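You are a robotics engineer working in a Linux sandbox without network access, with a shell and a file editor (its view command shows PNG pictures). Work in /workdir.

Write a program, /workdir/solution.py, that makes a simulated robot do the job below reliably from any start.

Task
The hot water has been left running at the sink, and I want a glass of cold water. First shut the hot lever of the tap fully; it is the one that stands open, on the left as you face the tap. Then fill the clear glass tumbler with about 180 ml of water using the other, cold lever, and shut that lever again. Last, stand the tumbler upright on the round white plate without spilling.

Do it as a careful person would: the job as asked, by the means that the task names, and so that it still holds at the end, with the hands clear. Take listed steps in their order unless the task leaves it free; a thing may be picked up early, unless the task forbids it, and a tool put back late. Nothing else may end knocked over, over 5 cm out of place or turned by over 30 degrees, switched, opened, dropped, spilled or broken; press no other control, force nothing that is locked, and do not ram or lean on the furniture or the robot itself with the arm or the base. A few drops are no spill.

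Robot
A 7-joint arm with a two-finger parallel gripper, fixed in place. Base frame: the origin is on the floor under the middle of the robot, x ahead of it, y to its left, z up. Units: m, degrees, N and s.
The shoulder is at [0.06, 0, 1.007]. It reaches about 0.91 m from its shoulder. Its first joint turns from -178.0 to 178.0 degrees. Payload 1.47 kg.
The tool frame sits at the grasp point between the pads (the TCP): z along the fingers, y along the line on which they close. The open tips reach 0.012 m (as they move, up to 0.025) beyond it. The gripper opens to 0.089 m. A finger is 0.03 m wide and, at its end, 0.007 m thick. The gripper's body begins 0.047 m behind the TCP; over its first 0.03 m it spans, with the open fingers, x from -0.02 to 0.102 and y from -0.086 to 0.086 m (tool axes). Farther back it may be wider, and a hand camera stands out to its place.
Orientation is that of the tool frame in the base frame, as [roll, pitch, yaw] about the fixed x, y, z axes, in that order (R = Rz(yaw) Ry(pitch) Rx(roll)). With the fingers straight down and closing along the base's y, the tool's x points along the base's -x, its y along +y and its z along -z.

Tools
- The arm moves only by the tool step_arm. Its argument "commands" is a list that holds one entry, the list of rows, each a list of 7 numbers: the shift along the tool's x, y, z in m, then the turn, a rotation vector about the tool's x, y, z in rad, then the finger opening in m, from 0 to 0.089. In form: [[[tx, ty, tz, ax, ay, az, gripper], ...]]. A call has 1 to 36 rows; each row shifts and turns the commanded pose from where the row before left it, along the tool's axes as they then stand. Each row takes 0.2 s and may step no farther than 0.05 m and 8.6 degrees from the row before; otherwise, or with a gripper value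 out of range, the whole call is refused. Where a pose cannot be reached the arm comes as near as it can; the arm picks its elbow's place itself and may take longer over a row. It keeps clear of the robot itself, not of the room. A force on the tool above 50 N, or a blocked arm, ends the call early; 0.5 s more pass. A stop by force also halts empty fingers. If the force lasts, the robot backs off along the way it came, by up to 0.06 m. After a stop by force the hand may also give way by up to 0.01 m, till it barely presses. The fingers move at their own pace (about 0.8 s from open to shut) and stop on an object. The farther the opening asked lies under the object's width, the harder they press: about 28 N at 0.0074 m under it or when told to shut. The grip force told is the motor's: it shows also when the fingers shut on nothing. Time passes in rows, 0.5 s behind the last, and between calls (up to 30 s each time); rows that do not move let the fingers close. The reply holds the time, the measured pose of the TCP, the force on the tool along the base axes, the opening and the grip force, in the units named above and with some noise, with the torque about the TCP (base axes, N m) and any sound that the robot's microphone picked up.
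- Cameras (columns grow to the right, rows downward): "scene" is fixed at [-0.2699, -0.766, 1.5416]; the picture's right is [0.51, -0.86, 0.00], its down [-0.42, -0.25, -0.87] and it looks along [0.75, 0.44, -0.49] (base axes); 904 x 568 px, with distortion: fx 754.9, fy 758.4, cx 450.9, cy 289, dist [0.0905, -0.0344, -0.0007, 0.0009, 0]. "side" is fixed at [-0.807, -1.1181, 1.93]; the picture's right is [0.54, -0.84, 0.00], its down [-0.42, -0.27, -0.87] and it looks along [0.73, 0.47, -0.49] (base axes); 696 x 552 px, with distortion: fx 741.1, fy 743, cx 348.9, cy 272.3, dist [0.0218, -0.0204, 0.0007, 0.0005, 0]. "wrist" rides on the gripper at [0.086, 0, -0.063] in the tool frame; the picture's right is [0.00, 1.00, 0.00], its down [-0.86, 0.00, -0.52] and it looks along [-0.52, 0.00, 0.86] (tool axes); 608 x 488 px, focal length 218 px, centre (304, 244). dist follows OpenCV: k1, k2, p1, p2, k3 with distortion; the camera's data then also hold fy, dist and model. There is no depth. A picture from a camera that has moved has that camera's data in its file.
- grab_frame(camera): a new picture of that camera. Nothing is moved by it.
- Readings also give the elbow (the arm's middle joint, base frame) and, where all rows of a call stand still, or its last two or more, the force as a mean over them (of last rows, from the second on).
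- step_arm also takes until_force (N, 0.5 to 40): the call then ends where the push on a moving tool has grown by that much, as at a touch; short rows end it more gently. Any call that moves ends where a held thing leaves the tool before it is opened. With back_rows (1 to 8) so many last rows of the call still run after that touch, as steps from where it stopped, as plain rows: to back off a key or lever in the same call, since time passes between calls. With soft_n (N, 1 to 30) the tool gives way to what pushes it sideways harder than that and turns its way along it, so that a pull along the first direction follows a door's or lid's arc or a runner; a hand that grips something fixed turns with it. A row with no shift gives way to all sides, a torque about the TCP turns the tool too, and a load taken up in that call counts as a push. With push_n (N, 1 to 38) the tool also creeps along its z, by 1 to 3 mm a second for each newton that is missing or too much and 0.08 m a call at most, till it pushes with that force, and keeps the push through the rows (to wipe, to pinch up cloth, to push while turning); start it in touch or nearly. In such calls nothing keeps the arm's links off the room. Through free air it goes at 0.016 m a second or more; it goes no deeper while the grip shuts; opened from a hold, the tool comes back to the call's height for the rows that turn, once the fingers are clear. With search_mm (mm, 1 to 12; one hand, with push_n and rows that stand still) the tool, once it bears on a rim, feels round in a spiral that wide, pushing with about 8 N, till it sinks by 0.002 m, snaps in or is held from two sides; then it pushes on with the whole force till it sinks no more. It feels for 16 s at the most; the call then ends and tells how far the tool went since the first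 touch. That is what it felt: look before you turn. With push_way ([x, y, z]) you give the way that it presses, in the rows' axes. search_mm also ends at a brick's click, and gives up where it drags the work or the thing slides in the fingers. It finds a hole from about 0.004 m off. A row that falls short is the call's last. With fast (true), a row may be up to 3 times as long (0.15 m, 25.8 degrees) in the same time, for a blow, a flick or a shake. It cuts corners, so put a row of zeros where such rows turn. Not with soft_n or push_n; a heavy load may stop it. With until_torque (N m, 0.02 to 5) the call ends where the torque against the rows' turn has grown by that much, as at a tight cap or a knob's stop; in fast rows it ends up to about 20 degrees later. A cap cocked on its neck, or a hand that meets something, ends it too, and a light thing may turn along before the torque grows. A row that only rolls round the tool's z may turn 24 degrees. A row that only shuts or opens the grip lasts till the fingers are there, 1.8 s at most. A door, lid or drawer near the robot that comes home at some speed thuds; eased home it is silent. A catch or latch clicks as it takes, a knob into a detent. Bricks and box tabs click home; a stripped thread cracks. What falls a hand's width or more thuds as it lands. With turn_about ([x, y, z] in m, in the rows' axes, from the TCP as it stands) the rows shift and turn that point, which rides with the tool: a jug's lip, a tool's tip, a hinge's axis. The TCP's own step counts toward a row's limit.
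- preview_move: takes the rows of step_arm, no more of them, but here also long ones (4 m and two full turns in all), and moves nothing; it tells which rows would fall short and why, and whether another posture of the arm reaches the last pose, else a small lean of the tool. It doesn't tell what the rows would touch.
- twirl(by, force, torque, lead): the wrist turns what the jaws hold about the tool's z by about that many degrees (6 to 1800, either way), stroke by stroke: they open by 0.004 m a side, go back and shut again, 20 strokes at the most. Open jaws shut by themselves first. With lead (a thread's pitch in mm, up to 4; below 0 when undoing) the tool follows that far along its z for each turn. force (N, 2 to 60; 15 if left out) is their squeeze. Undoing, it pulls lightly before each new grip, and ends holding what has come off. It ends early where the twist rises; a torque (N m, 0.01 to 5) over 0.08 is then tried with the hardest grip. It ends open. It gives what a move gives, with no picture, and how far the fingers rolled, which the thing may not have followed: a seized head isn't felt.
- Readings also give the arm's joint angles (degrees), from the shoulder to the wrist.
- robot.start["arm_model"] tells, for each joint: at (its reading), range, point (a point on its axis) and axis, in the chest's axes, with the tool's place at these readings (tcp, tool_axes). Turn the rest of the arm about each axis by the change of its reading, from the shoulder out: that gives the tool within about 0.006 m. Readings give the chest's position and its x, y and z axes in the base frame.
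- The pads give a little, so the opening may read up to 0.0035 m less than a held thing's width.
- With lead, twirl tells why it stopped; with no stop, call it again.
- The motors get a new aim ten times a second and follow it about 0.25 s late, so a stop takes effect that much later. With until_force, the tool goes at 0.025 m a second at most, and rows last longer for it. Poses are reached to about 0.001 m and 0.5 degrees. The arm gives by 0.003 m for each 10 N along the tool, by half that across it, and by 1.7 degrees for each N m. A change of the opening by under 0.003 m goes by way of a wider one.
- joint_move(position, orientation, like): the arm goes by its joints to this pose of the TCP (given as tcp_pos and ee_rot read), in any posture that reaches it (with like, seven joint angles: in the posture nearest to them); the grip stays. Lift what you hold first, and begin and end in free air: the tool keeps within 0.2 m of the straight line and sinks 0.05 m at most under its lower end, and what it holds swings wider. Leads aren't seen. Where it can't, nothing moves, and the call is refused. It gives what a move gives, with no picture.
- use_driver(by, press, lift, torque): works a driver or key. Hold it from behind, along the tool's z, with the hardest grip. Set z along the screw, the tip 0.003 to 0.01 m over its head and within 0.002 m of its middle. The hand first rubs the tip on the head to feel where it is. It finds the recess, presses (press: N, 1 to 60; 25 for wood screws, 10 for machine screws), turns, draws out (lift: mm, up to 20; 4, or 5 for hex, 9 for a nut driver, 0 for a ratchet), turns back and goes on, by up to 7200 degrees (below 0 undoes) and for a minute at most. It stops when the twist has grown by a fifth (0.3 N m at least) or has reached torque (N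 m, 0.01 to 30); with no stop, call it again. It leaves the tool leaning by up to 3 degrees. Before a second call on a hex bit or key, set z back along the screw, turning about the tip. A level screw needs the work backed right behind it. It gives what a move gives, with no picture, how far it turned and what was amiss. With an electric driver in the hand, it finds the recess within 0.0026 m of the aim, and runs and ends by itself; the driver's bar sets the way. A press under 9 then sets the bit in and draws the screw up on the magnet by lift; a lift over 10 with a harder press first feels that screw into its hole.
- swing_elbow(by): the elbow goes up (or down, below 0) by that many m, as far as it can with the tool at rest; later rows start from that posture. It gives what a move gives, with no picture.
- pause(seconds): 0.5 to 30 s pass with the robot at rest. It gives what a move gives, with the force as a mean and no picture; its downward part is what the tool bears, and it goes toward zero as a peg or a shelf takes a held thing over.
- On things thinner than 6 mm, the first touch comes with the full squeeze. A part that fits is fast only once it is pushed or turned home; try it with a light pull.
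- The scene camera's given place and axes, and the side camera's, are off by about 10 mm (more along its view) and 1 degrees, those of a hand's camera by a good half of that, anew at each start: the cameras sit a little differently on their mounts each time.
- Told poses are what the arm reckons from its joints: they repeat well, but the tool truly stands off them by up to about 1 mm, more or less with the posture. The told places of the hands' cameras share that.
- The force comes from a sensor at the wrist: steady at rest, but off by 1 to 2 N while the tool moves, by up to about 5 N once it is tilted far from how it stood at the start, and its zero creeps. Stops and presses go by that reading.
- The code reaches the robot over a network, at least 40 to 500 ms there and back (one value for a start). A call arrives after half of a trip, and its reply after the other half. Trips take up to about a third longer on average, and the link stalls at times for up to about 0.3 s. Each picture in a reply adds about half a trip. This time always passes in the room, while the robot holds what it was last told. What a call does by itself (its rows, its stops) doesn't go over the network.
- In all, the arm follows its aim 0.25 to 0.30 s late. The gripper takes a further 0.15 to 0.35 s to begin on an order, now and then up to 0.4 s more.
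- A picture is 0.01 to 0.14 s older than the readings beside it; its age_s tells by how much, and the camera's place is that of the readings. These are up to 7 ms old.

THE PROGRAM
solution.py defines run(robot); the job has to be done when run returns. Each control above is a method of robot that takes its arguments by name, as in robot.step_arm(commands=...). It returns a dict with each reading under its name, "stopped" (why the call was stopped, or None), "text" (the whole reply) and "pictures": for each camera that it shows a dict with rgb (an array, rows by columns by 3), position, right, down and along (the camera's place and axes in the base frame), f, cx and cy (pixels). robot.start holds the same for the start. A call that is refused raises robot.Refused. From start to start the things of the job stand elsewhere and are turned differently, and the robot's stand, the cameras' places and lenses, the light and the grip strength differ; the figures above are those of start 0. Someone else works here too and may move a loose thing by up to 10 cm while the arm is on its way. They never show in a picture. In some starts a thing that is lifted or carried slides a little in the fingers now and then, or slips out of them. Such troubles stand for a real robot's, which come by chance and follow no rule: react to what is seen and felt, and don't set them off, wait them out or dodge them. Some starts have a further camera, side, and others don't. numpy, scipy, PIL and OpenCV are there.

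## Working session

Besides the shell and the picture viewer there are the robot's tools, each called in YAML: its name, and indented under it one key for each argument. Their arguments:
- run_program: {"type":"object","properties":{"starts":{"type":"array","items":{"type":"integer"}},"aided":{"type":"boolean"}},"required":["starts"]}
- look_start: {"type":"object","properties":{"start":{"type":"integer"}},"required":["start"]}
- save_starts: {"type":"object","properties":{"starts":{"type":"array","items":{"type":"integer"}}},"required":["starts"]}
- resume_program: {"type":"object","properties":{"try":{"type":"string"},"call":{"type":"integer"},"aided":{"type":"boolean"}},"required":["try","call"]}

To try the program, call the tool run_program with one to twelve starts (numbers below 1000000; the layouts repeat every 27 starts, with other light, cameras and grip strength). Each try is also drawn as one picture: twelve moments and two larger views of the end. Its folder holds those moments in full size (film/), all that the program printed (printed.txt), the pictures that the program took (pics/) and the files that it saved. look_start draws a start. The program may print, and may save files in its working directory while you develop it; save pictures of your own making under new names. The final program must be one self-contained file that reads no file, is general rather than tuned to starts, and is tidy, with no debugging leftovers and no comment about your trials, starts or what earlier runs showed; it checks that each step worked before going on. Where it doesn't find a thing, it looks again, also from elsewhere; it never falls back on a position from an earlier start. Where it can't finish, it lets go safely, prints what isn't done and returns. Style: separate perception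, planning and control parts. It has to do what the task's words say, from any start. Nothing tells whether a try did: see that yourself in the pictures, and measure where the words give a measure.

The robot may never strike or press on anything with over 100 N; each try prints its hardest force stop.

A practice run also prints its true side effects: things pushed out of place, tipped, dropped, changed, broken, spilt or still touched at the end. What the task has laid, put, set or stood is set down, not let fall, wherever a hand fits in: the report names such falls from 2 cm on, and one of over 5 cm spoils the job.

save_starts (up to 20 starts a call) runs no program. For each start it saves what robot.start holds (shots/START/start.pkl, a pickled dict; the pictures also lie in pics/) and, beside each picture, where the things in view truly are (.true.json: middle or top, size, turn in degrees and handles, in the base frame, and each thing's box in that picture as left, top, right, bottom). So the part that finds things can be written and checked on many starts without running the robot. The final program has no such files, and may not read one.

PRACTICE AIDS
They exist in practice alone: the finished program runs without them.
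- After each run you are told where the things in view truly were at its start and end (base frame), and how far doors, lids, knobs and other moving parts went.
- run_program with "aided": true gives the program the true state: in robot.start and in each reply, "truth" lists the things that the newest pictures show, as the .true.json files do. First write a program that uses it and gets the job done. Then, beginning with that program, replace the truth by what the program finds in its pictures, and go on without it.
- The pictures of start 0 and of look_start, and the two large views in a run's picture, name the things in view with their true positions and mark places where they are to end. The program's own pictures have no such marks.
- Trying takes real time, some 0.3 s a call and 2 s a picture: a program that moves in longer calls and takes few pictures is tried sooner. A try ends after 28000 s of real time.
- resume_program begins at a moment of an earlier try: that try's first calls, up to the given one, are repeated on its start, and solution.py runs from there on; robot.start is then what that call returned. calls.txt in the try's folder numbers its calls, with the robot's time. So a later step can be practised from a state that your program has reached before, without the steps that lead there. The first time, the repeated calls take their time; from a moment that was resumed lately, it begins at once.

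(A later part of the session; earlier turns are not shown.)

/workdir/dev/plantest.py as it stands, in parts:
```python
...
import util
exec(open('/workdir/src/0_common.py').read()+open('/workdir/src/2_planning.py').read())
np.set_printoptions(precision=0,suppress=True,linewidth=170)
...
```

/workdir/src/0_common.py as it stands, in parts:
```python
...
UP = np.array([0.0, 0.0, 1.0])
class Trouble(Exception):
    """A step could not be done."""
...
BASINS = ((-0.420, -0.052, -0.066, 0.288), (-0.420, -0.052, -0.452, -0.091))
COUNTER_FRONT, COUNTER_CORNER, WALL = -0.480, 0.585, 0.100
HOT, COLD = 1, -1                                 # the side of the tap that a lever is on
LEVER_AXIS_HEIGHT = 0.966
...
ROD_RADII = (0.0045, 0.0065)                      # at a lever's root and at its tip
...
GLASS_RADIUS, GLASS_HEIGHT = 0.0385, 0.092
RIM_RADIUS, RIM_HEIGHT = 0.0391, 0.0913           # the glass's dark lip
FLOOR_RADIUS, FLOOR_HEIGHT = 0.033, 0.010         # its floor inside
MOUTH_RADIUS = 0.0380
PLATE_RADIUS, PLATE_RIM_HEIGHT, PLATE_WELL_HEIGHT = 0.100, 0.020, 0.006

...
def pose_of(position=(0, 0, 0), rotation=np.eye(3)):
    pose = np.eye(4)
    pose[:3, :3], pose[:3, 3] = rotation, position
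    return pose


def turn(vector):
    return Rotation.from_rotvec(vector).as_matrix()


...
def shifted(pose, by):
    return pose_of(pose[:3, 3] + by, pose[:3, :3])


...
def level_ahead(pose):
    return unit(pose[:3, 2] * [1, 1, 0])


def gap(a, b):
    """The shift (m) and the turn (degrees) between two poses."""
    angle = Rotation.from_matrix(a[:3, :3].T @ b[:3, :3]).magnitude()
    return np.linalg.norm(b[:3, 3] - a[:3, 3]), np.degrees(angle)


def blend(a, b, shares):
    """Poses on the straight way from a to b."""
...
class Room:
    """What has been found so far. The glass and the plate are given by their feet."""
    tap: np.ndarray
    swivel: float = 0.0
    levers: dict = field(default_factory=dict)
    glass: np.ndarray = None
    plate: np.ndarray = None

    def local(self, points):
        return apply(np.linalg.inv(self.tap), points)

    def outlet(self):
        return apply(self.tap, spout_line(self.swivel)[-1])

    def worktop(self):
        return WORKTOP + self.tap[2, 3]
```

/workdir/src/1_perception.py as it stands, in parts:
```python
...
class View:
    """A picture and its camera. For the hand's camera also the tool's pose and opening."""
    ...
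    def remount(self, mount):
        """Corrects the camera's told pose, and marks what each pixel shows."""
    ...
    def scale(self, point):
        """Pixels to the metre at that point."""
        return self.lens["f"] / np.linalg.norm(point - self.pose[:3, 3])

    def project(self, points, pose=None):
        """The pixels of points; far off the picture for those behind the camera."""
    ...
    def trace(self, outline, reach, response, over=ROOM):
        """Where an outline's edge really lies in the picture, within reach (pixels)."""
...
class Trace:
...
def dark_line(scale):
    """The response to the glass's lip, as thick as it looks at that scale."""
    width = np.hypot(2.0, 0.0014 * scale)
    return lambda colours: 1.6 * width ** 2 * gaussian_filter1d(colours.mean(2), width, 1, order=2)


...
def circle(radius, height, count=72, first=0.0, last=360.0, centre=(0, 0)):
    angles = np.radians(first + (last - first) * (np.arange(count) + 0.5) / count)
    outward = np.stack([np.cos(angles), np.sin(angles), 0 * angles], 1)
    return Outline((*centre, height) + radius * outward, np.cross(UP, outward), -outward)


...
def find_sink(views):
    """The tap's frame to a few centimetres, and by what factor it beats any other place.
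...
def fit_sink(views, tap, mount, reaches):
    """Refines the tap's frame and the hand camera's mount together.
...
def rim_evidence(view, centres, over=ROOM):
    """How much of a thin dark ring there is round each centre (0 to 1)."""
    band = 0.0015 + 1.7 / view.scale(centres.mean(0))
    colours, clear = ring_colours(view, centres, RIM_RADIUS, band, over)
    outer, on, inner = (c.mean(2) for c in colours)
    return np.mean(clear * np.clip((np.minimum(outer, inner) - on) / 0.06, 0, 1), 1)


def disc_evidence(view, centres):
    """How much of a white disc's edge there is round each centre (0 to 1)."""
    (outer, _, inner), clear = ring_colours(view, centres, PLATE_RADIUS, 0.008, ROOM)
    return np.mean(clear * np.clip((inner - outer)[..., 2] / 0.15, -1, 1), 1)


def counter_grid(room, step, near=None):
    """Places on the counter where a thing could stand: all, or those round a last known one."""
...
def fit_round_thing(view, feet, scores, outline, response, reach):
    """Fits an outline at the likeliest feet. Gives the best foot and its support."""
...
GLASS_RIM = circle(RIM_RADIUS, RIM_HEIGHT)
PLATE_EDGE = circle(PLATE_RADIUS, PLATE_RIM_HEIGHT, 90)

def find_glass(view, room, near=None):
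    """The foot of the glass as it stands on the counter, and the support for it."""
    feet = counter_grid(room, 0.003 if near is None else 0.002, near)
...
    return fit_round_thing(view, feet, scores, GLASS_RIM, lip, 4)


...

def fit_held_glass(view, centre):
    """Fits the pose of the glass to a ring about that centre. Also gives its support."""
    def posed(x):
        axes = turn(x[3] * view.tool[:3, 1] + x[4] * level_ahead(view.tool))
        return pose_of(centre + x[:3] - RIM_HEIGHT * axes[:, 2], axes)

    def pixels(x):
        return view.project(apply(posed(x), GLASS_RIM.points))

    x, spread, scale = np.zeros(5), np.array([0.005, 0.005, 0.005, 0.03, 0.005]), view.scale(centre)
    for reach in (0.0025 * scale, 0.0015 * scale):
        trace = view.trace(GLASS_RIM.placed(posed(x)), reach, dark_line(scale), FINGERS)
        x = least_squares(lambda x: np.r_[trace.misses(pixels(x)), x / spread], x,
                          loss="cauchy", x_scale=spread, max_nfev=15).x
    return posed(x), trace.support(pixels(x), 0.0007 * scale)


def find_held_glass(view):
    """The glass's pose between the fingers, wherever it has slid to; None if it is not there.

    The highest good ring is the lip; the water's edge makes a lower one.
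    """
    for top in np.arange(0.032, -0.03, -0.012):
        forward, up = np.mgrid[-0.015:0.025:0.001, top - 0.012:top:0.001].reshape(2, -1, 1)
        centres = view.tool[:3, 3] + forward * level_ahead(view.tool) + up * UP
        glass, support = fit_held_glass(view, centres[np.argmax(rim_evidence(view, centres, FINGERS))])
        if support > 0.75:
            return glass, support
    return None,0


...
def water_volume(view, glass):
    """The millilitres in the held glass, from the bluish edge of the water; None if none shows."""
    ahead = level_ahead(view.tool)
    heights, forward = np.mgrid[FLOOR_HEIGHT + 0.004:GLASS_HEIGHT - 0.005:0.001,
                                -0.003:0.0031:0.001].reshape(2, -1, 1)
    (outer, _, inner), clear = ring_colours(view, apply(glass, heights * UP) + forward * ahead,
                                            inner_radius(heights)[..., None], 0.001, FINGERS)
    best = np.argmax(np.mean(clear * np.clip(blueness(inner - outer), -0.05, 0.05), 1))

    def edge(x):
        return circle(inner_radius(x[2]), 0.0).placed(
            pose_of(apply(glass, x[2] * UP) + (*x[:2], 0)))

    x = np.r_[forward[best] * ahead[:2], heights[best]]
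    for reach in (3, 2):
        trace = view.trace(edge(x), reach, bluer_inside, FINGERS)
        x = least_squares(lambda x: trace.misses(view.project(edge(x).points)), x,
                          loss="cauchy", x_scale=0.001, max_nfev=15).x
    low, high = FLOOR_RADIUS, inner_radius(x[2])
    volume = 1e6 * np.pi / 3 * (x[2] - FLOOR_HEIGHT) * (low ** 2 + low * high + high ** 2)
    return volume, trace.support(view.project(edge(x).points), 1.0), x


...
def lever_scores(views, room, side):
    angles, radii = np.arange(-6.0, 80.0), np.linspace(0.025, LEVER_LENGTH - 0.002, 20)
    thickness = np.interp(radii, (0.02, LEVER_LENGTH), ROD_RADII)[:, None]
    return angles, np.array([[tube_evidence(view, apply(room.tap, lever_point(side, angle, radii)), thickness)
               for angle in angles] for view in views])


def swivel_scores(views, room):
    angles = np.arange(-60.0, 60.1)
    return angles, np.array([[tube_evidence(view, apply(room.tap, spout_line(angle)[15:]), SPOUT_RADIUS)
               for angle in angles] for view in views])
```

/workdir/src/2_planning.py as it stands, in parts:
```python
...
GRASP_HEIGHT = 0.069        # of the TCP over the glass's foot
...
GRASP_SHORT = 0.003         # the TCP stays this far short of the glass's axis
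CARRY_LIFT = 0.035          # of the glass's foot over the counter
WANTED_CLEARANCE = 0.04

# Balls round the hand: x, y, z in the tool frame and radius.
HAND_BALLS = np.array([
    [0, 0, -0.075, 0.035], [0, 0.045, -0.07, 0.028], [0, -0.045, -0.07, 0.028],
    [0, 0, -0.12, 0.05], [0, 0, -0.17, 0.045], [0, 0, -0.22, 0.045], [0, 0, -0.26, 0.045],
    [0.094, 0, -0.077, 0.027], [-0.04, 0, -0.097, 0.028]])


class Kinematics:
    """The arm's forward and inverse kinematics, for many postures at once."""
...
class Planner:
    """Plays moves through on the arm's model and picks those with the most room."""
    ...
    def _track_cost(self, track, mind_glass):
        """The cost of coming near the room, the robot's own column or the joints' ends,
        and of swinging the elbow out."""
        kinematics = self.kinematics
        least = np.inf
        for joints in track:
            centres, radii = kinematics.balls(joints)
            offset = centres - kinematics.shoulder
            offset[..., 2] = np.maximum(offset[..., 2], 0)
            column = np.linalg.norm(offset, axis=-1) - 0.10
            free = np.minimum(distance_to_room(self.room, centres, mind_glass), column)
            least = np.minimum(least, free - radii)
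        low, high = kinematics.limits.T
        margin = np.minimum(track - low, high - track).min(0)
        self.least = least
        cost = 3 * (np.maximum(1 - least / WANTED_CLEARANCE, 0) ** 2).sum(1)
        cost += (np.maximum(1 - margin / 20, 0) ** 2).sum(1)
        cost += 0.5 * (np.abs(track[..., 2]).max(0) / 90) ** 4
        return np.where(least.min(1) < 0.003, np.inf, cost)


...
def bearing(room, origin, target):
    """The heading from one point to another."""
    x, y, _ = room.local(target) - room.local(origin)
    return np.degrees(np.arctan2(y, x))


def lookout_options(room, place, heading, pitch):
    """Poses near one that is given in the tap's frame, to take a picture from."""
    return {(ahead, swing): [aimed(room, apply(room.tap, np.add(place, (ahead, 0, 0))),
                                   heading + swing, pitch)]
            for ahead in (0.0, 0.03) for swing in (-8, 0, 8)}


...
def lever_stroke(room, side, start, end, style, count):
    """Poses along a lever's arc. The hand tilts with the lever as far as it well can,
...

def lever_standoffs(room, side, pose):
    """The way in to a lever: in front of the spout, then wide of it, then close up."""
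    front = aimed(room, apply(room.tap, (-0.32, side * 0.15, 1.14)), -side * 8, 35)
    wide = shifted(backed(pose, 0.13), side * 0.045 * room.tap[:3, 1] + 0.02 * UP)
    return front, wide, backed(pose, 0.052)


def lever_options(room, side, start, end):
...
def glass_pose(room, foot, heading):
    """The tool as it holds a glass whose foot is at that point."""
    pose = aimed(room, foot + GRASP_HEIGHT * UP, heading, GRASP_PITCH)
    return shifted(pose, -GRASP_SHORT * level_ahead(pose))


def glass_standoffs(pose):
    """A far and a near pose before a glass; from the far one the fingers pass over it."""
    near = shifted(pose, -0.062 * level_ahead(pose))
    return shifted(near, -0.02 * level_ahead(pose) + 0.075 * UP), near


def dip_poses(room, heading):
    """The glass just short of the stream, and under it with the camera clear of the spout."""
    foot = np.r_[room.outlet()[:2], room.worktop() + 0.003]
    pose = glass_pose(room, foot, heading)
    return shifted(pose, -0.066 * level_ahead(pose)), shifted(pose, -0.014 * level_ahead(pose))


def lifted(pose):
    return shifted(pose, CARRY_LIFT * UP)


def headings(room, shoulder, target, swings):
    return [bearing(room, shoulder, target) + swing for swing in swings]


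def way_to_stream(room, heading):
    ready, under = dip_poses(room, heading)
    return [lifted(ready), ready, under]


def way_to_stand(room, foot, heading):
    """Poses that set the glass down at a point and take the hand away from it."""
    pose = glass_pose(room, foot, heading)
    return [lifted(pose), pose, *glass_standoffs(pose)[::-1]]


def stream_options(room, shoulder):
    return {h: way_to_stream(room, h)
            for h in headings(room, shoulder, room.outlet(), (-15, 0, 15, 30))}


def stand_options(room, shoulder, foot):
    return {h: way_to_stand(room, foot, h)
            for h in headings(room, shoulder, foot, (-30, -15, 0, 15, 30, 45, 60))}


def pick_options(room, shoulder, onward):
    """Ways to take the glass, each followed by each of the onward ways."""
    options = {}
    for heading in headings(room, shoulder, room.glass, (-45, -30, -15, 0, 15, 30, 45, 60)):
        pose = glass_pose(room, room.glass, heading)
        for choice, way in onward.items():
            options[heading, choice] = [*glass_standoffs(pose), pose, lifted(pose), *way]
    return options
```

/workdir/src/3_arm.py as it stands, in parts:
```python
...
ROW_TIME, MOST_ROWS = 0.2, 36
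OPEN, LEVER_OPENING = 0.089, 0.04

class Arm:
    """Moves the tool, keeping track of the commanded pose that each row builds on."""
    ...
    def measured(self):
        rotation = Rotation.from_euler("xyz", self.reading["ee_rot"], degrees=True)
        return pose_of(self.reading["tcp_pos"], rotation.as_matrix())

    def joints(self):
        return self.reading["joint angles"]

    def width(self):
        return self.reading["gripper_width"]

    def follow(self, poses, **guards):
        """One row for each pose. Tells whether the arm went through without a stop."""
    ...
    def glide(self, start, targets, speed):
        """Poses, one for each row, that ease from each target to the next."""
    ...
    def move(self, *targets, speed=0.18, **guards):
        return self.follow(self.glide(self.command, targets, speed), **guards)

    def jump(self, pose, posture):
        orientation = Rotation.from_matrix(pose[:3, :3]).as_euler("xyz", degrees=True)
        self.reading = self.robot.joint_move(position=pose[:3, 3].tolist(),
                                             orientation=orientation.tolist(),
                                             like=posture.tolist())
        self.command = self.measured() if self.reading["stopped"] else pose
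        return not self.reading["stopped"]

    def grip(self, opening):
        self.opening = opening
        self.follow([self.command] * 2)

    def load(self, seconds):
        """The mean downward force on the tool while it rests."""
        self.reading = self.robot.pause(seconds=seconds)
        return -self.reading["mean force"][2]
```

View /workdir/v/p.png

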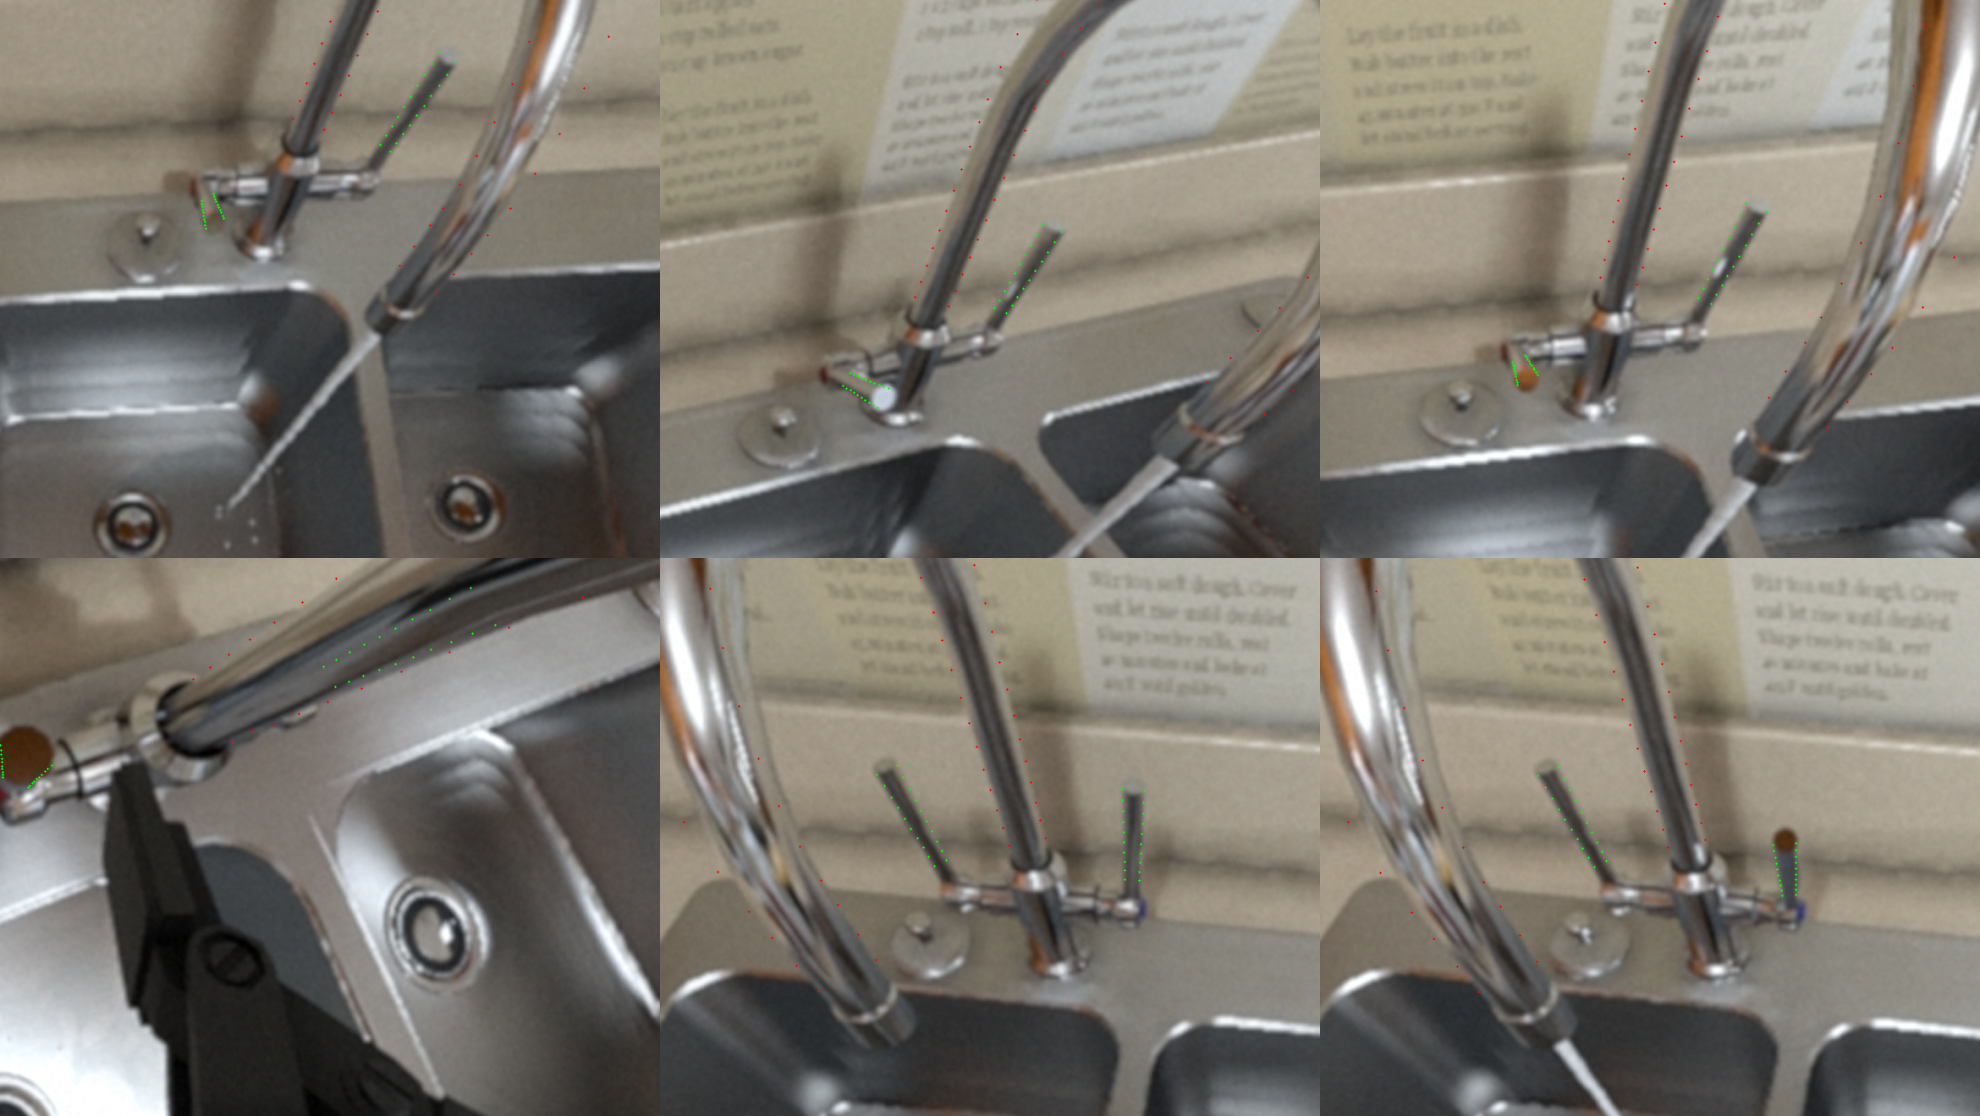

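```bash
cd /workdir
grep -h "^down" runs/00[67]*/printed.txt | sed 's/.*\(\[[^]]*\]\)$/\1/' | tr '\n' ' '; echo; grep -h -A3 "^weigh" runs/007_start2/printed.txt | cut -c1-420; tail -5 runs/007_start2/printed.txt | cut -c1-300; cat dev/slip1.py; cat runs/008_start7/printed.txt | cut -c1-250 | head -30; python3 -c "
import pickle; s=pickle.load(open('shots/0/start.pkl','rb')); print(s['arm_model']['range']); print(s.keys())"
```

```text
[ 0.0007  0.0004 -0.0001] [ 0.0001 -0.0001  0.0003] [ 0.0005 -0.0001 -0.    ] [-0.0005  0.0003  0.0007] [ 0.0002 -0.0006  0.0007] [ 0.0004 -0.0007 -0.0003] [0.0004 0.     0.0004] [0.0005 0.     0.0003] [ 0.0004 -0.     -0.0002] [0.0001 0.0001 0.0001] [0.0009 0.0003 0.0006] [ 0.0002 -0.     -0.    ] [ 0.0004 -0.0007  0.0004] [-0.0001 -0.0005  0.0003] [ 0.0002 -0.0001  0.0002] [ 0.0002 -0.0003 -0.    ] [ 0.0015  0.0008 -0.0179] [ 0.0004  0.0003 -0.0152] [ 0.0008 -0.0004  0.0094] [-0.0007 -0.0003 -0.016 ] [-0.     -0.0003  0.0004] [-0.0001  0.0001  0.0001] 
weigh 95.8 err [0.0003 0.2303] F [0.1, 0.29, -2.56] T [-0.04, 0.0, 0.01] w 0.0766 27.6 q [ -15    5   21  124   82   63 -124] None
fill0 100.4 err [0.0023 0.2   ] F [0.29, 0.48, 0.35] T [-0.08, 0.02, -0.04] w 0.0598 0.1 q [ -24   -8   10  137   92   57 -125] None [('hot ', -0.0), ('tumb', [0.546, -0.109, 0.782]), ('cold', 24.1)]
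w0 105.1 err [0.0023 0.2   ] F [0.33, 0.49, 0.4] T [-0.07, 0.04, 0.0] w 0.0598 0.1 q [ -24   -8   10  137   92   57 -125] None
Traceback (most recent call last):
Refused: row 1 steps farther than a row can; nothing moved

def run(robot):
    a=Arm(robot); a.opening=0.06; a.command=a.measured()
    s=a.command.copy(); d=-level_ahead(s)
    def say(tag):
        r=a.reading; g=[t for t in r.get('truth',[]) if t['name']=='tumbler']
        print(tag,r['time_s'],r['tcp_pos'],r['ft_force'],r['ft_torque'],r['gripper_width'],r['grip_force'],[(np.round(np.array(t['centre'])-r['tcp_pos'],4),t['tilt']) for t in g],r['stopped'],r.get('sound'))
    robot.grab_frame(camera='wrist')
    for i in range(1,22):
        a.follow([shifted(s,d*0.01*(i-.5)),shifted(s,d*0.01*i)]); say(i)
    robot.grab_frame(camera='wrist')
1 93.6 [0.4705, -0.0785, 1.0176] [0.1, 0.1, -3.7] [0.09, -0.11, 0.0] 0.0776 27.5 [(array([ 0.0025,  0.0015, -0.0226]), 0)] None None
2 94.6 [0.4621, -0.0846, 1.0174] [0.0, 0.1, -3.4] [0.05, -0.07, 0.0] 0.0776 28.2 [(array([ 0.0029,  0.0016, -0.0224]), 0)] None None
3 95.6 [0.4545, -0.0904, 1.0178] [0.0, 0.0, -3.4] [0.06, -0.07, 0.02] 0.0776 27.9 [(array([ 0.0035,  0.0014, -0.0228]), 0)] None None
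4 96.7 [0.4458, -0.0958, 1.0184] [0.2, 0.2, -3.6] [0.05, -0.09, 0.01] 0.0776 28.3 [(array([ 0.0032,  0.0008, -0.0234]), 0)] None None
5 97.7 [0.4378, -0.102, 1.0178] [0.3, 0.2, -3.6] [0.05, -0.06, 0.02] 0.0776 27.8 [(array([ 0.0032,  0.001 , -0.0228]), 0)] None None
6 98.8 [0.4299, -0.1074, 1.0178] [0.0, 0.3, -3.4] [0.04, -0.07, -0.03] 0.0776 27.7 [(array([ 0.0031,  0.0014, -0.0228]), 0)] None None
7 99.8 [0.4213, -0.1131, 1.0177] [0.3, 0.2, -3.6] [0.06, -0.08, 0.01] 0.0776 27.5 [(array([ 0.0027,  0.0011, -0.0227]), 0)] None None
8 100.8 [0.4125, -0.119, 1.0181] [0.1, 0.0, -3.4] [0.05, -0.05, 0.03] 0.0776 27.7 [(array([ 0.0035,  0.001 , -0.0231]), 0)] None None
9 101.9 [0.4048, -0.125, 1.0187] [0.1, 0.1, -3.7] [0.08, -0.1, 0.01] 0.0776 28.0 [(array([ 0.0032,  0.001 , -0.0227]), 0)] None None
10 102.9 [0.3969, -0.1309, 1.0192] [0.1, 0.6, 0.0] [0.05, -0.03, 0.03] 0.0784 11.1 [(array([ 0.0051,  0.0029, -0.0562]), 3)] None None
11 103.9 [0.3889, -0.1366, 1.0193] [1.1, 0.9, 2.5] [0.24, -0.06, 0.0] 0.0784 28.1 [(array([ 0.0061,  0.0036, -0.0563]), 2)] None None
12 105.0 [0.3806, -0.1428, 1.0195] [1.2, 1.1, 2.4] [0.28, -0.02, -0.02] 0.0784 27.7 [(array([ 0.0074,  0.0038, -0.0565]), 0)] None None
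13 106.0 [0.3729, -0.148, 1.0196] [0.5, 0.8, 1.6] [0.28, -0.09, -0.04] 0.0784 27.6 [(array([ 0.0071,  0.004 , -0.0566]), 1)] None None
14 107.0 [0.3641, -0.154, 1.0193] [0.8, 1.0, 1.9] [0.24, -0.03, -0.04] 0.0784 27.5 [(array([ 0.0089,  0.005 , -0.0563]), 2)] None None
15 108.1 [0.3559, -0.1595, 1.019] [0.3, 0.7, -0.7] [0.26, -0.03, 0.04] 0.0784 28.0 [(array([ 0.0091,  0.0055, -0.056 ]), 2)] None None
16 109.1 [0.3483, -0.1654, 1.0187] [0.2, 0.2, -1.3] [0.12, -0.06, 0.0] 0.0784 27.3 [(array([ 0.0087,  0.0054, -0.0557]), 2)] None None
17 110.2 [0.3403, -0.1716, 1.0184] [0.1, 0.2, -1.7] [0.14, -0.05, 0.02] 0.0784 28.1 [(array([ 0.0087,  0.0056, -0.0564]), 2)] None None
18 111.2 [0.332, -0.1773, 1.0185] [0.7, 0.2, -3.2] [0.02, 0.01, 0.05] 0.0784 28.0 [(array([ 0.009 ,  0.0053, -0.0565]), 2)] None None
19 112.2 [0.3241, -0.1828, 1.0179] [0.2, 0.4, -4.3] [0.1, -0.14, 0.01] 0.0784 28.1 [(array([ 0.0089,  0.0048, -0.0559]), 2)] None None
20 113.2 [0.3153, -0.1889, 1.0177] [0.2, -0.1, -3.8] [0.08, -0.08, 0.04] 0.0784 27.8 [(array([ 0.0087,  0.0049, -0.0557]), 2)] None None
21 114.3 [0.3072, -0.1947, 1.0184] [0.1, -0.2, -3.5] [0.06, -0.05, 0.05] 0.0784 27.8 [(array([ 0.0088,  0.0047, -0.0564]), 2)] None None
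[[-175.0, 175.0], [-116.0, 118.0], [-175.0, 175.0], [-3.0, 181.0], [-175.0, 175.0], [-95.0, 178.0], [-175.0, 175.0]]
dict_keys(['stopped', 'text', 'time_s', 'tcp_pos', 'ee_rot', 'ft_force', 'ft_torque', 'gripper_width', 'grip_force', 'joint angles', 'elbow', 'chest position', 'chest axes', 'pictures', 'arm_model'])
```

```bash
cd /workdir; python3 - <<'E'
p='src/0_common.py'; s=open(p).read()
s=s.replace('''FLOOR_RADIUS, FLOOR_HEIGHT = 0.033, 0.010         # its floor inside
MOUTH_RADIUS = 0.0380
''','''FLOOR_RADIUS, FLOOR_HEIGHT = 0.0332, 0.0125       # its floor inside
MOUTH_RADIUS = 0.0380                             # inside, at the top
''')
open(p,'w').write(s)

p='src/2_planning.py'; s=open(p).read()
s=s.replace("CARRY_LIFT = 0.035          # of the glass's foot over the counter","CARRY_LIFT = 0.012          # of the glass's foot over what lies under it")
s=s.replace("        self.least = least\n","")
s=s.replace('''WANTED_CLEARANCE = 0.04
''','''WANTED_CLEARANCE = 0.04

# Where the hand looks from: the TCP in the tap's frame, its heading and its pitch.
OVERVIEW = (-0.42, 0.20, 1.24), 5, 50
LEFT_OF_TAP = (-0.27, 0.26, 1.14), -25, 28
RIGHT_OF_TAP = (-0.23, -0.21, 1.09), 15, 28
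OVER_COUNTER = (-0.42, 0.34, 1.18), 35, 40
''')
s=s.replace('''def lookout_options(room, place, heading, pitch):
    """Poses near one that is given in the tap's frame, to take a picture from."""
''','''def lookout_options(room, lookout):
    place, heading, pitch = lookout
''')
i=s.index("def dip_poses")
s=s[:i]+'''def lifted(pose):
    return shifted(pose, CARRY_LIFT * UP)


def can_stand(room, feet):
    """Whether a glass stands firmly at these places, and leaves the plate alone."""
    x, y, _ = np.moveaxis(room.local(feet), -1, 0)
    beside_basins = (y > BASINS[0][3] + GLASS_RADIUS) | (y < BASINS[1][2] - GLASS_RADIUS)
    from_plate = np.linalg.norm((feet - room.plate)[..., :2], axis=-1) - PLATE_RADIUS
    return (beside_basins & (x > COUNTER_FRONT + GLASS_RADIUS) & (x < WALL - 0.1)
            & (from_plate > GLASS_RADIUS + 0.02))


def parking_spot(room):
    """Where the glass stood at first, or the nearest place to that which is well free."""
    feet = counter_grid(room, 0.01, room.home)
    around = 0.04 * circle(1.0, 0.0, 8).points
    feet = feet[can_stand(room, feet[:, None] + around).all(1)]
    if not len(feet):
        raise Trouble("there is no room for the glass on the counter")
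    return feet[np.argmin(np.linalg.norm(feet - room.home, axis=1))]


def stream_options(room, shoulder):
    """The glass just short of the stream, then under it with the camera clear of the spout."""
    foot = np.r_[room.outlet()[:2], room.worktop()]
    options = {}
    for swing in (-15, 0, 15, 30):
        pose = lifted(glass_pose(room, foot, bearing(room, shoulder, foot) + swing))
        options[swing] = [shifted(pose, -short * level_ahead(pose)) for short in (0.066, 0.014)]
    return options


def stand_options(room, shoulder, foot):
    """The glass over a point and on it, then the hand's way out."""
    options = {}
    for swing in (-30, -15, 0, 15, 30, 45, 60):
        pose = glass_pose(room, foot, bearing(room, shoulder, foot) + swing)
        options[swing] = [lifted(pose), pose, *glass_standoffs(pose)[::-1]]
    return options


def parking_options(room, shoulder):
    return stand_options(room, shoulder, parking_spot(room))


def plate_options(room, shoulder):
    return stand_options(room, shoulder, room.plate + PLATE_WELL_HEIGHT * UP)


def pick_options(room, shoulder, onward):
    """Ways to take the glass, each followed by each of the onward ways."""
    options = {}
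    for swing in (-45, -30, -15, 0, 15, 30, 45, 60):
        heading = bearing(room, shoulder, room.glass) + swing
        pose = glass_pose(room, room.glass, heading)
        for choice, way in onward.items():
            options[heading, choice] = [*glass_standoffs(pose), pose, lifted(pose), *way]
    return options


def carry_poses(room, tool, goal, sag):
    """The straight way with the glass: low, so that it cannot fall far, but over the plate's rim.

    sag is how far the glass has slid down in the fingers.
    """
    count = int(np.ceil(max(np.linalg.norm((goal - tool)[:2, 3]) / 0.008, gap(tool, goal)[1] / 3)))
    poses = blend(tool, goal, np.linspace(0, 1, count + 1))
    from_plate = np.linalg.norm(poses[:, :2, 3] - room.plate[:2], axis=1) - PLATE_RADIUS
    rim = np.interp(from_plate - GLASS_RADIUS, (0.01, 0.035), (PLATE_RIM_HEIGHT, 0))
    poses[:, 2, 3] = room.worktop() + rim + CARRY_LIFT + GRASP_HEIGHT + sag
    return poses


'''
s=s.replace('''def glass_standoffs(pose):''','''def held_foot(tool):
    """Where the foot of a well held glass is."""
    return tool[:3, 3] + GRASP_SHORT * level_ahead(tool) - GRASP_HEIGHT * UP


def glass_standoffs(pose):''')
s=s.replace('''def lever_standoffs(room, side, pose):''','''def lever_angle_at(room, tool):
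    """The angle of a lever whose handle is at the TCP."""
    x, _, z = room.local(tool[:3, 3])
    return np.degrees(np.arctan2(-x, z - LEVER_AXIS_HEIGHT))


def lever_standoffs(room, side, pose):''')
open(p,'w').write(s)

p='src/0_common.py'; s=open(p).read()
s=s.replace("    glass: np.ndarray = None\n","    glass: np.ndarray = None\n    home: np.ndarray = None           # where the glass stood at first\n")
open(p,'w').write(s)

p='src/1_perception.py'; s=open(p).read()
s=s.replace('''            return glass, support
    return None,0
''','''            return glass
    return None
''')
s=s.replace("    return volume, trace.support(view.project(edge(x).points), 1.0), x\n","    return volume if trace.support(view.project(edge(x).points), 1.0) > 0.72 else None\n")
i=s.index("def find_glass"); j=s.index("def fit_held_glass")
s=s[:i]+'''def find_glass(view, room, near=None, raised=0.0):
    """The foot of the glass as it stands on the counter, or that much higher; else None."""
    feet = counter_grid(room, 0.003 if near is None else 0.002, near) + raised * UP
    if not len(feet):
        return None
    scores = rim_evidence(view, feet + RIM_HEIGHT * UP)
    lip = dark_line(view.scale(feet[np.argmax(scores)] + RIM_HEIGHT * UP))
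    foot, support = fit_round_thing(view, feet, scores, GLASS_RIM, lip, 4)
    print("      glass", round(support,2), rim_evidence(view, foot[None] + RIM_HEIGHT * UP).round(2))
    return foot if support > 0.6 else None


def find_plate(view, room, near=None):
    """The point of the counter under the plate's middle, or None."""
    feet = counter_grid(room, 0.005, near)
    scores = disc_evidence(view, feet + PLATE_RIM_HEIGHT * UP)
    foot, support = fit_round_thing(view, feet, scores, PLATE_EDGE, whiter_inside, 7)
    print("      plate", round(support,2), disc_evidence(view, foot[None] + PLATE_RIM_HEIGHT * UP).round(2))
    return foot if support > 0.7 else None


'''+s[j:]
s+='''def find_lever(views, room, side):
    angles, scores = lever_scores(views, room, side)
    return angles[np.argmax(scores.sum(0))]


def find_swivel(views, room):
    angles, scores = swivel_scores(views, room)
    return angles[np.argmax(scores.sum(0))]


'''
open(p,'w').write(s)

p='src/3_arm.py'; s=open(p).read()
i=s.index("    def grip(self")
s=s[:i]+'''    def go(self, *targets, speed=0.18):
        """A move through free air."""
        if not self.move(*targets, speed=speed):
            raise Trouble(f"the arm was stopped on its way ({self.reading['stopped']})")

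    def grip(self, opening, **guards):
        self.opening = opening
        self.follow([self.command] * 2, **guards)

    def rest(self):
        """Lets the tool settle, and takes up any offset that a stop or a yield has left."""
        self.reading = self.robot.pause(seconds=0.5)
        shift, angle = gap(self.command, self.measured())
        if shift > 0.0015 or angle > 0.6:
            self.command = self.measured()


'''
s=s.replace('''OPEN, LEVER_OPENING = 0.089, 0.04''','''OPEN, ROUND_LEVER, ON_GLASS, SHUT = 0.089, 0.04, 0.06, 0.0      # the fingers' openings''')
open(p,'w').write(s)
E
cat > src/4_job.py <<'E'
# ======================================================================================
# Control: the job
# ======================================================================================

WANTED_ML, CLOSE_ENOUGH_ML = 180.0, 6.0
GENTLE_STREAM = 22.0        # degrees of the cold lever
PAST_SHUT = -12.0           # a shutting stroke aims here and ends at the lever's stop
SHUT_WITHIN = 5.0           # degrees
DIP_TRANSIT = 0.8           # seconds of water that the way into the stream and out of it gives
ROWS_TO_A_LEG = 12          # the glass is looked at after so many rows of a carry


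class Job:
    """The steps of the job. Each checks its result, and raises Trouble if it cannot get it."""

    def __init__(self, robot):
        self.robot, self.arm = robot, Arm(robot)
        self.kinematics = Kinematics(robot.start)
        self.mount = np.eye(4)
        self.room = self.planner = None
        self.holding = False
        self.sag = 0.0

    # ---------------------------------------------------------------- getting about

    def look(self):
        self.arm.rest()
        picture = self.robot.grab_frame(camera="wrist")["pictures"]["wrist"]
        view = View(picture, self.arm.measured(), self.arm.width())
        view.remount(self.mount)
        return view

    def reach(self, options, mind_glass):
        """Goes to the first pose of one of the options. Gives the route, or None."""
        for route in self.planner.routes(self.arm.joints(), options, mind_glass)[:8]:
            try:
                arrived = self.arm.jump(route.poses[0], route.posture)
            except self.robot.Refused:
                continue
            if not arrived:
                raise Trouble(f"the arm was stopped on its way ({self.arm.reading['stopped']})")
            return route
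        return None

    def travel(self, options, mind_glass=True):
        """Like reach, but by way of a lookout where there is no direct way."""
        for detour in (None, OVERVIEW, LEFT_OF_TAP, OVER_COUNTER):
            if detour is None or self.reach(lookout_options(self.room, detour), True):
                route = self.reach(options, mind_glass)
                if route:
                    return route
        raise Trouble("the arm finds no way there")

    def look_from(self, lookout):
        self.travel(lookout_options(self.room, lookout))
        return self.look()

    # ---------------------------------------------------------------- finding things

    def survey(self):
        """Finds the sink, the levers, the spout, the glass and the plate."""
        views = [View(picture, self.arm.measured(), self.arm.width()) if camera == "wrist"
                 else View(picture) for camera, picture in self.robot.start["pictures"].items()]
        self.room = room = Room(self.search_sink(views))
        self.planner = Planner(self.kinematics, room)
        views.append(self.look_from(OVERVIEW))
        room.tap = find_sink(views)[0]
        views = [view for view in views if view.tool is not None]
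        self.calibrate(views, (12, 8, 5, 3))
        views.append(self.look_from(LEFT_OF_TAP))
        views.append(self.look_from(RIGHT_OF_TAP))
        self.calibrate(views, (5, 3, 2))
        room.swivel = find_swivel(views[-3:], room)
        room.levers = {side: find_lever(views[-2:], room, side) for side in (HOT, COLD)}
        room.glass = room.home = find_glass(views[-3], room)
        room.plate = find_plate(views[-3], room)

    def search_sink(self, views):
        """The tap's frame, roughly. While it is in doubt the hand turns to look elsewhere."""
        tap, lead = find_sink(views)
        roll = -np.sign(self.arm.joints()[-1]) * (self.kinematics.axes[-1] @ self.kinematics.tool[:3, 2])
        for _ in range(3):
            if lead > 1.12:
                break
            self.arm.go(self.arm.command @ pose_of(rotation=turn(np.sign(roll) * np.radians(55) * UP)))
            views.append(self.look())
            tap, lead = find_sink(views)
        if lead <= 1.12:
            raise Trouble("the sink is nowhere to be seen")
        return tap

    def calibrate(self, views, reaches):
        self.room.tap, self.mount, support = fit_sink(views, self.room.tap, self.mount, reaches)
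        print("      sink", round(support, 2))
        if support < 0.5:
            raise Trouble("the sink does not look as expected")

    def search(self, find, name):
        """Looks for a loose thing from one place after another."""
        for lookout in (OVERVIEW, OVER_COUNTER, LEFT_OF_TAP, RIGHT_OF_TAP):
            place = find(self.look_from(lookout), self.room)
            if place is not None:
                return place
        raise Trouble(f"{name} is nowhere to be seen standing on the counter")

    def watch_plate(self, view):
        place = find_plate(view, self.room, self.room.plate)
        if place is not None:
            self.room.plate = place

    # ---------------------------------------------------------------- the levers

    def turn_lever(self, side, end):
        """Takes a lever by its handle, turns it to that angle or to its stop, and lets go."""
        arm, room = self.arm, self.room
        start = room.levers[side]
        route = self.travel(lever_options(room, side, start, end))
        _, wide, near, on_handle = route.poses[:4]
        arm.opening = ROUND_LEVER
        arm.go(wide, near)
        if arm.move(on_handle, until_force=6):
            arm.grip(SHUT, soft_n=3)
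            arm.command = arm.measured()
            aside = (arm.command - on_handle)[:3, 3] @ room.tap[:3, 1] * room.tap[:3, 1]
            print("      gripped", arm.width(), room.local(arm.command[:3, 3]) - room.local(on_handle[:3, 3]), gap(arm.command, on_handle), arm.reading["ft_force"])
            if ROD_RADII[0] < arm.width() < 3 * ROD_RADII[1]:
                room.levers[side] = max(start, end)
                stroke = lever_stroke(room, side, start, end, route.choice, int(abs(end - start) / 4) + 2)
                arm.follow([shifted(pose, aside) for pose in stroke[1:]], until_force=20)
                print("      stroke", lever_angle_at(room, arm.measured()), arm.reading["ft_force"], arm.reading["stopped"])
                if end < 0:
                    self.press_home()
            arm.grip(ROUND_LEVER)
        arm.rest()
        arm.go(*lever_standoffs(room, side, arm.command)[::-1])

    def press_home(self):
        """Pushes the held lever at its stop, until it gives no farther."""
        onward = self.room.tap[:3, 0]
        for _ in range(3):
            before = self.arm.measured()
            self.arm.move(shifted(self.arm.command, 0.008 * onward), speed=0.01, until_force=16)
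            print("      press", lever_angle_at(self.room, self.arm.measured()), self.arm.reading["ft_force"], self.arm.reading["stopped"])
            if (self.arm.measured() - before)[:3, 3] @ onward < 0.0005:
                return

    def set_lever(self, side, end, done):
        """Turns a lever until the picture shows an angle that will do."""
        for _ in range(3):
            self.turn_lever(side, end)
            self.room.levers[side] = find_lever([self.look_from(RIGHT_OF_TAP)], self.room, side)
            print("      lever", side, self.room.levers[side])
            if done(self.room.levers[side]):
                return
        raise Trouble(f"the lever stays at {self.room.levers[side]:.0f} degrees")

    def shut_lever(self, side):
        self.set_lever(side, PAST_SHUT, lambda angle: angle < SHUT_WITHIN)

    # ---------------------------------------------------------------- the glass

    def close_in(self, heading):
        """Brings the open fingers round the glass, looking as they come.

        Tells whether that worked; it does not if the glass has been moved meanwhile.
        """
        arm, room = self.arm, self.room
        for stage in (0, 1):
            arm.go(glass_standoffs(glass_pose(room, room.glass, heading))[stage])
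            expected, room.glass = room.glass, find_glass(self.look(), room, room.glass, self.raised())
            if room.glass is None or np.linalg.norm(room.glass - expected) > (0.02, 0.008)[stage]:
                return False
        if not arm.move(glass_pose(room, room.glass, heading), until_force=4):
            return False
        glass = find_held_glass(self.look())
        return glass is not None and np.linalg.norm(glass[:3, 3] - room.glass) < 0.008

    def raised(self):
        return self.room.glass[2] - self.room.worktop()

    def take_glass(self, onward):
        """Grips the glass from the side. Gives the choice among the onward ways that suits."""
        arm, room = self.arm, self.room
        for _ in range(5):
            if room.glass is None:
                room.glass = self.search(find_glass, "the glass")
            options = pick_options(room, self.kinematics.shoulder, onward)
            heading, choice = self.travel(options, mind_glass=False).choice
            arm.opening = OPEN
            if self.close_in(heading):
                arm.grip(ON_GLASS)
                if self.grips_glass():
                    self.holding, self.sag = True, 0.0
                    return choice
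            self.withdraw()
        raise Trouble("the glass cannot be gripped")

    def grips_glass(self):
        return self.arm.width() > ON_GLASS + 0.008

    def withdraw(self):
        """Opens the fingers and takes them up and away from wherever the glass may be."""
        arm = self.arm
        self.holding = False
        if arm.opening != OPEN:
            arm.grip(OPEN)
        height = self.room.worktop() + GLASS_HEIGHT + 0.055
        arm.go(shifted(arm.command, max(height - arm.command[2, 3], 0) * UP), speed=0.08)

    def check_hold(self):
        """Looks how the glass hangs in the fingers. Gives the view and the glass's pose."""
        view = self.look()
        if not self.grips_glass():
            self.withdraw()
            self.room.glass = None
            return view, None
        glass = find_held_glass(view)
        if glass is None:
            raise Trouble("the glass hangs askew in the fingers")
        sag = held_foot(view.tool)[2] - glass[2, 3]
        print("      hold", round(sag, 4), np.degrees(glass[:2, 2]).round(1), self.room.local(glass[:3, 3]).round(3), self.arm.reading["mean force"])
        self.sag = sag if sag > 0.004 else 0.0
        return view, glass

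    def bring(self, ways):
        """Carries the glass to the first pose of one of the ways, and gives that way.

        It takes the glass first, and anew whenever it has slid or slipped.
        """
        arm, room, choice = self.arm, self.room, None
        for _ in range(40):
            options = ways(room, self.kinematics.shoulder)
            if not self.holding:
                choice = self.take_glass(options)
                arm.go(lifted(arm.command), speed=0.04)
            elif choice is None:
                routes = self.planner.routes(arm.joints(), options, mind_glass=False, jump=False)
                if not routes:
                    raise Trouble("the arm finds no way for the glass")
                choice = routes[0].choice
            view, glass = self.check_hold()
            if glass is None:
                continue
            self.watch_plate(view)
            if self.sag and can_stand(room, glass[:3, 3]):
                self.set_down(glass, np.r_[glass[:2, 3], room.worktop()])
                continue
            way = ways(room, self.kinematics.shoulder)[choice]
            poses = carry_poses(room, arm.command, way[0], self.sag)
            if gap(arm.command, poses[0])[0] > 0.002:
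                arm.go(poses[0], speed=0.04)
            if gap(poses[0], poses[-1])[0] < 0.005:
                return way, glass
            arm.follow(poses[1:ROWS_TO_A_LEG + 1], until_force=2.5)
            print("      leg", arm.reading["time_s"], arm.reading["stopped"])
        raise Trouble("the glass does not get there")

    def set_down(self, glass, foot):
        """Lowers the glass, which is at that pose, until it stands at foot; then lets go."""
        arm = self.arm
        pose = shifted(arm.command, foot - held_foot(arm.command) + self.sag * UP)
        arm.go(shifted(pose, 0.006 * UP), speed=0.04)
        arm.rest()
        if arm.move(shifted(pose, -0.008 * UP), speed=0.012, until_force=3):
            raise Trouble("there is nothing under the glass to stand it on")
        print("      down", (arm.measured() - pose)[:3, 3].round(4))
        arm.grip(OPEN)
        self.holding = False
        self.room.glass = foot
        arm.rest()
        far, near = glass_standoffs(arm.command)
        arm.go(near, speed=0.06)
        arm.go(far)

    def stand(self, ways):
        """Stands the glass at the end of one of the ways, and sees that it stands."""
        way, glass = self.bring(ways)
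        self.set_down(glass, held_foot(way[1]))
        view = self.look()
        self.watch_plate(view)
        self.room.glass = find_glass(view, self.room, self.room.glass, self.raised())

    def dip(self, ready, under, seconds):
        """Holds the glass in the stream for about that long. Gives the time it really took."""
        arm = self.arm
        ready, under = (shifted(pose, self.sag * UP) for pose in (ready, under))
        rows = int(np.clip(round((seconds - DIP_TRANSIT) / ROW_TIME), 0, MOST_ROWS - 10))
        arm.follow(arm.glide(arm.command, [under], 0.1) + [under] * rows
                   + arm.glide(under, [ready], 0.1))
        return DIP_TRANSIT + rows * ROW_TIME

    def fill(self):
        """Dips the glass in the stream, reading the level each time, till it holds enough."""
        volume, seconds, spent = 0.0, 3.0, 0.0
        way, _ = self.bring(stream_options)
        for _ in range(8):
            spent += self.dip(*way, seconds)
            view, glass = self.check_hold()
            if glass is None:
                raise Trouble("the glass has slipped into the sink")
            volume = water_volume(view, glass)
            print("      volume", spent, volume)
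            if volume is None:
                raise Trouble("no water shows in the glass")
            missing = WANTED_ML - volume
            if missing < CLOSE_ENOUGH_ML:
                print(f"The glass holds {volume:.0f} ml.")
                return
            seconds = (missing if missing < 60 else missing - 30) * spent / volume
        raise Trouble(f"the glass holds only {volume:.0f} ml")

    # ---------------------------------------------------------------- the steps

    def shut_hot(self):
        self.shut_lever(HOT)

    def fill_glass(self):
        room = self.room
        if room.plate is None:
            room.plate = self.search(find_plate, "the plate")
        if room.glass is None:
            room.glass = room.home = self.search(find_glass, "the glass")
        self.set_lever(COLD, GENTLE_STREAM, lambda angle: abs(angle - GENTLE_STREAM) < 8)
        self.fill()
        self.stand(parking_options)

    def shut_cold(self):
        self.shut_lever(COLD)

    def serve(self):
        room = self.room
        for _ in range(3):
            self.stand(plate_options)
            if room.glass is not None and np.linalg.norm(room.glass - room.plate) < 0.025:
                self.look_from(OVERVIEW)
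                return
        raise Trouble("the glass does not stand in the middle of the plate")

    def make_safe(self):
        """Puts the glass down, shuts what may be running and takes the hand away."""


def run(robot):
    job = Job(robot)
    steps = [("find the things", job.survey), ("shut the hot lever", job.shut_hot),
             ("fill the glass", job.fill_glass), ("shut the cold lever", job.shut_cold),
             ("stand the glass on the plate", job.serve)]
    for number, (name, step) in enumerate(steps):
        try:
            step()
        except (Trouble, robot.Refused) as trouble:
            print(f"Could not {name}: {trouble}.")
            job.make_safe()
            print("Not done:", "; ".join(name for name, _ in steps[number:]))
            return
    print("Done.")
E
cat > dev/wrap.py <<'E'

# ---- development wrapper
import pickle, sys, time, traceback
np.set_printoptions(precision=4, suppress=True, linewidth=200)
_run = run
class _Logged:
    def __init__(s, robot):
        s.r = robot; s.start = robot.start; s.Refused = robot.Refused; s.last = robot.start; s.T = {}
        s.log = [('start', robot.start['pictures'], robot.start.get('truth', []), robot.start, None)]; s.note(robot.start)
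    def note(s, r):
        for t in r.get('truth', []): s.T[t['name']] = t
    def __getattr__(s, n):
        def f(**k):
            try: r = getattr(s.r, n)(**k)
            except s.Refused as e: print('   refused', n, e); raise
            s.note(r)
            if n == 'grab_frame':
                fr = sys._getframe(2); names = []
                while fr and len(names) < 2:
                    if fr.f_code.co_name not in ('look_from', '<lambda>', '<listcomp>', '<dictcomp>'): names.append(fr.f_code.co_name)
                    fr = fr.f_back
                tag = f'{len(s.log)}_{names[0]}'; job = sys._getframe(1).f_locals.get('self')
                s.log.append((tag, r['pictures'], r.get('truth', []), {a: b for a, b in s.last.items() if a != 'pictures'}, job and (job.mount, job.room and dict(vars(job.room)))))
                print(tag, s.last['time_s'], np.round(s.last['joint angles']).astype(int), [(t['name'][:4], t.get('now', t.get('centre')), t.get('tilt')) for t in r.get('truth', []) if t['name'] in ('hot tap', 'cold tap', 'tumbler')])
            elif 'tcp_pos' in r: s.last = r
            return r
        return f
def run(robot):
    global _L
    _L = L = _Logged(robot); t0 = time.process_time()
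    try: _run(L)
    finally:
        print('cpu', time.process_time() - t0, 'time', L.last['time_s']); pickle.dump(L.log, open('log.pkl', 'wb'))
E
cat > dev/cheat.py <<'E'
_fl = find_lever
def find_lever(views, room, side):
    t = _L.T.get('hot tap' if side == HOT else 'cold tap', {}).get('now', 0.0); print('      lever seen', _fl(views, room, side), 'true', t); return t
_fs = find_swivel
def find_swivel(views, room):
    print('      swivel seen', _fs(views, room)); return 0.0
E
cat > dev/build.sh <<'E'
cd /workdir; cat src/0_common.py src/1_perception.py src/2_planning.py src/3_arm.py src/4_job.py "$@" > solution.py; python3 -m pyflakes solution.py 2>/dev/null; python3 -c "import ast;ast.parse(open('solution.py').read())"
E
sh dev/build.sh dev/wrap.py dev/cheat.py
```

```text
(no output)
```

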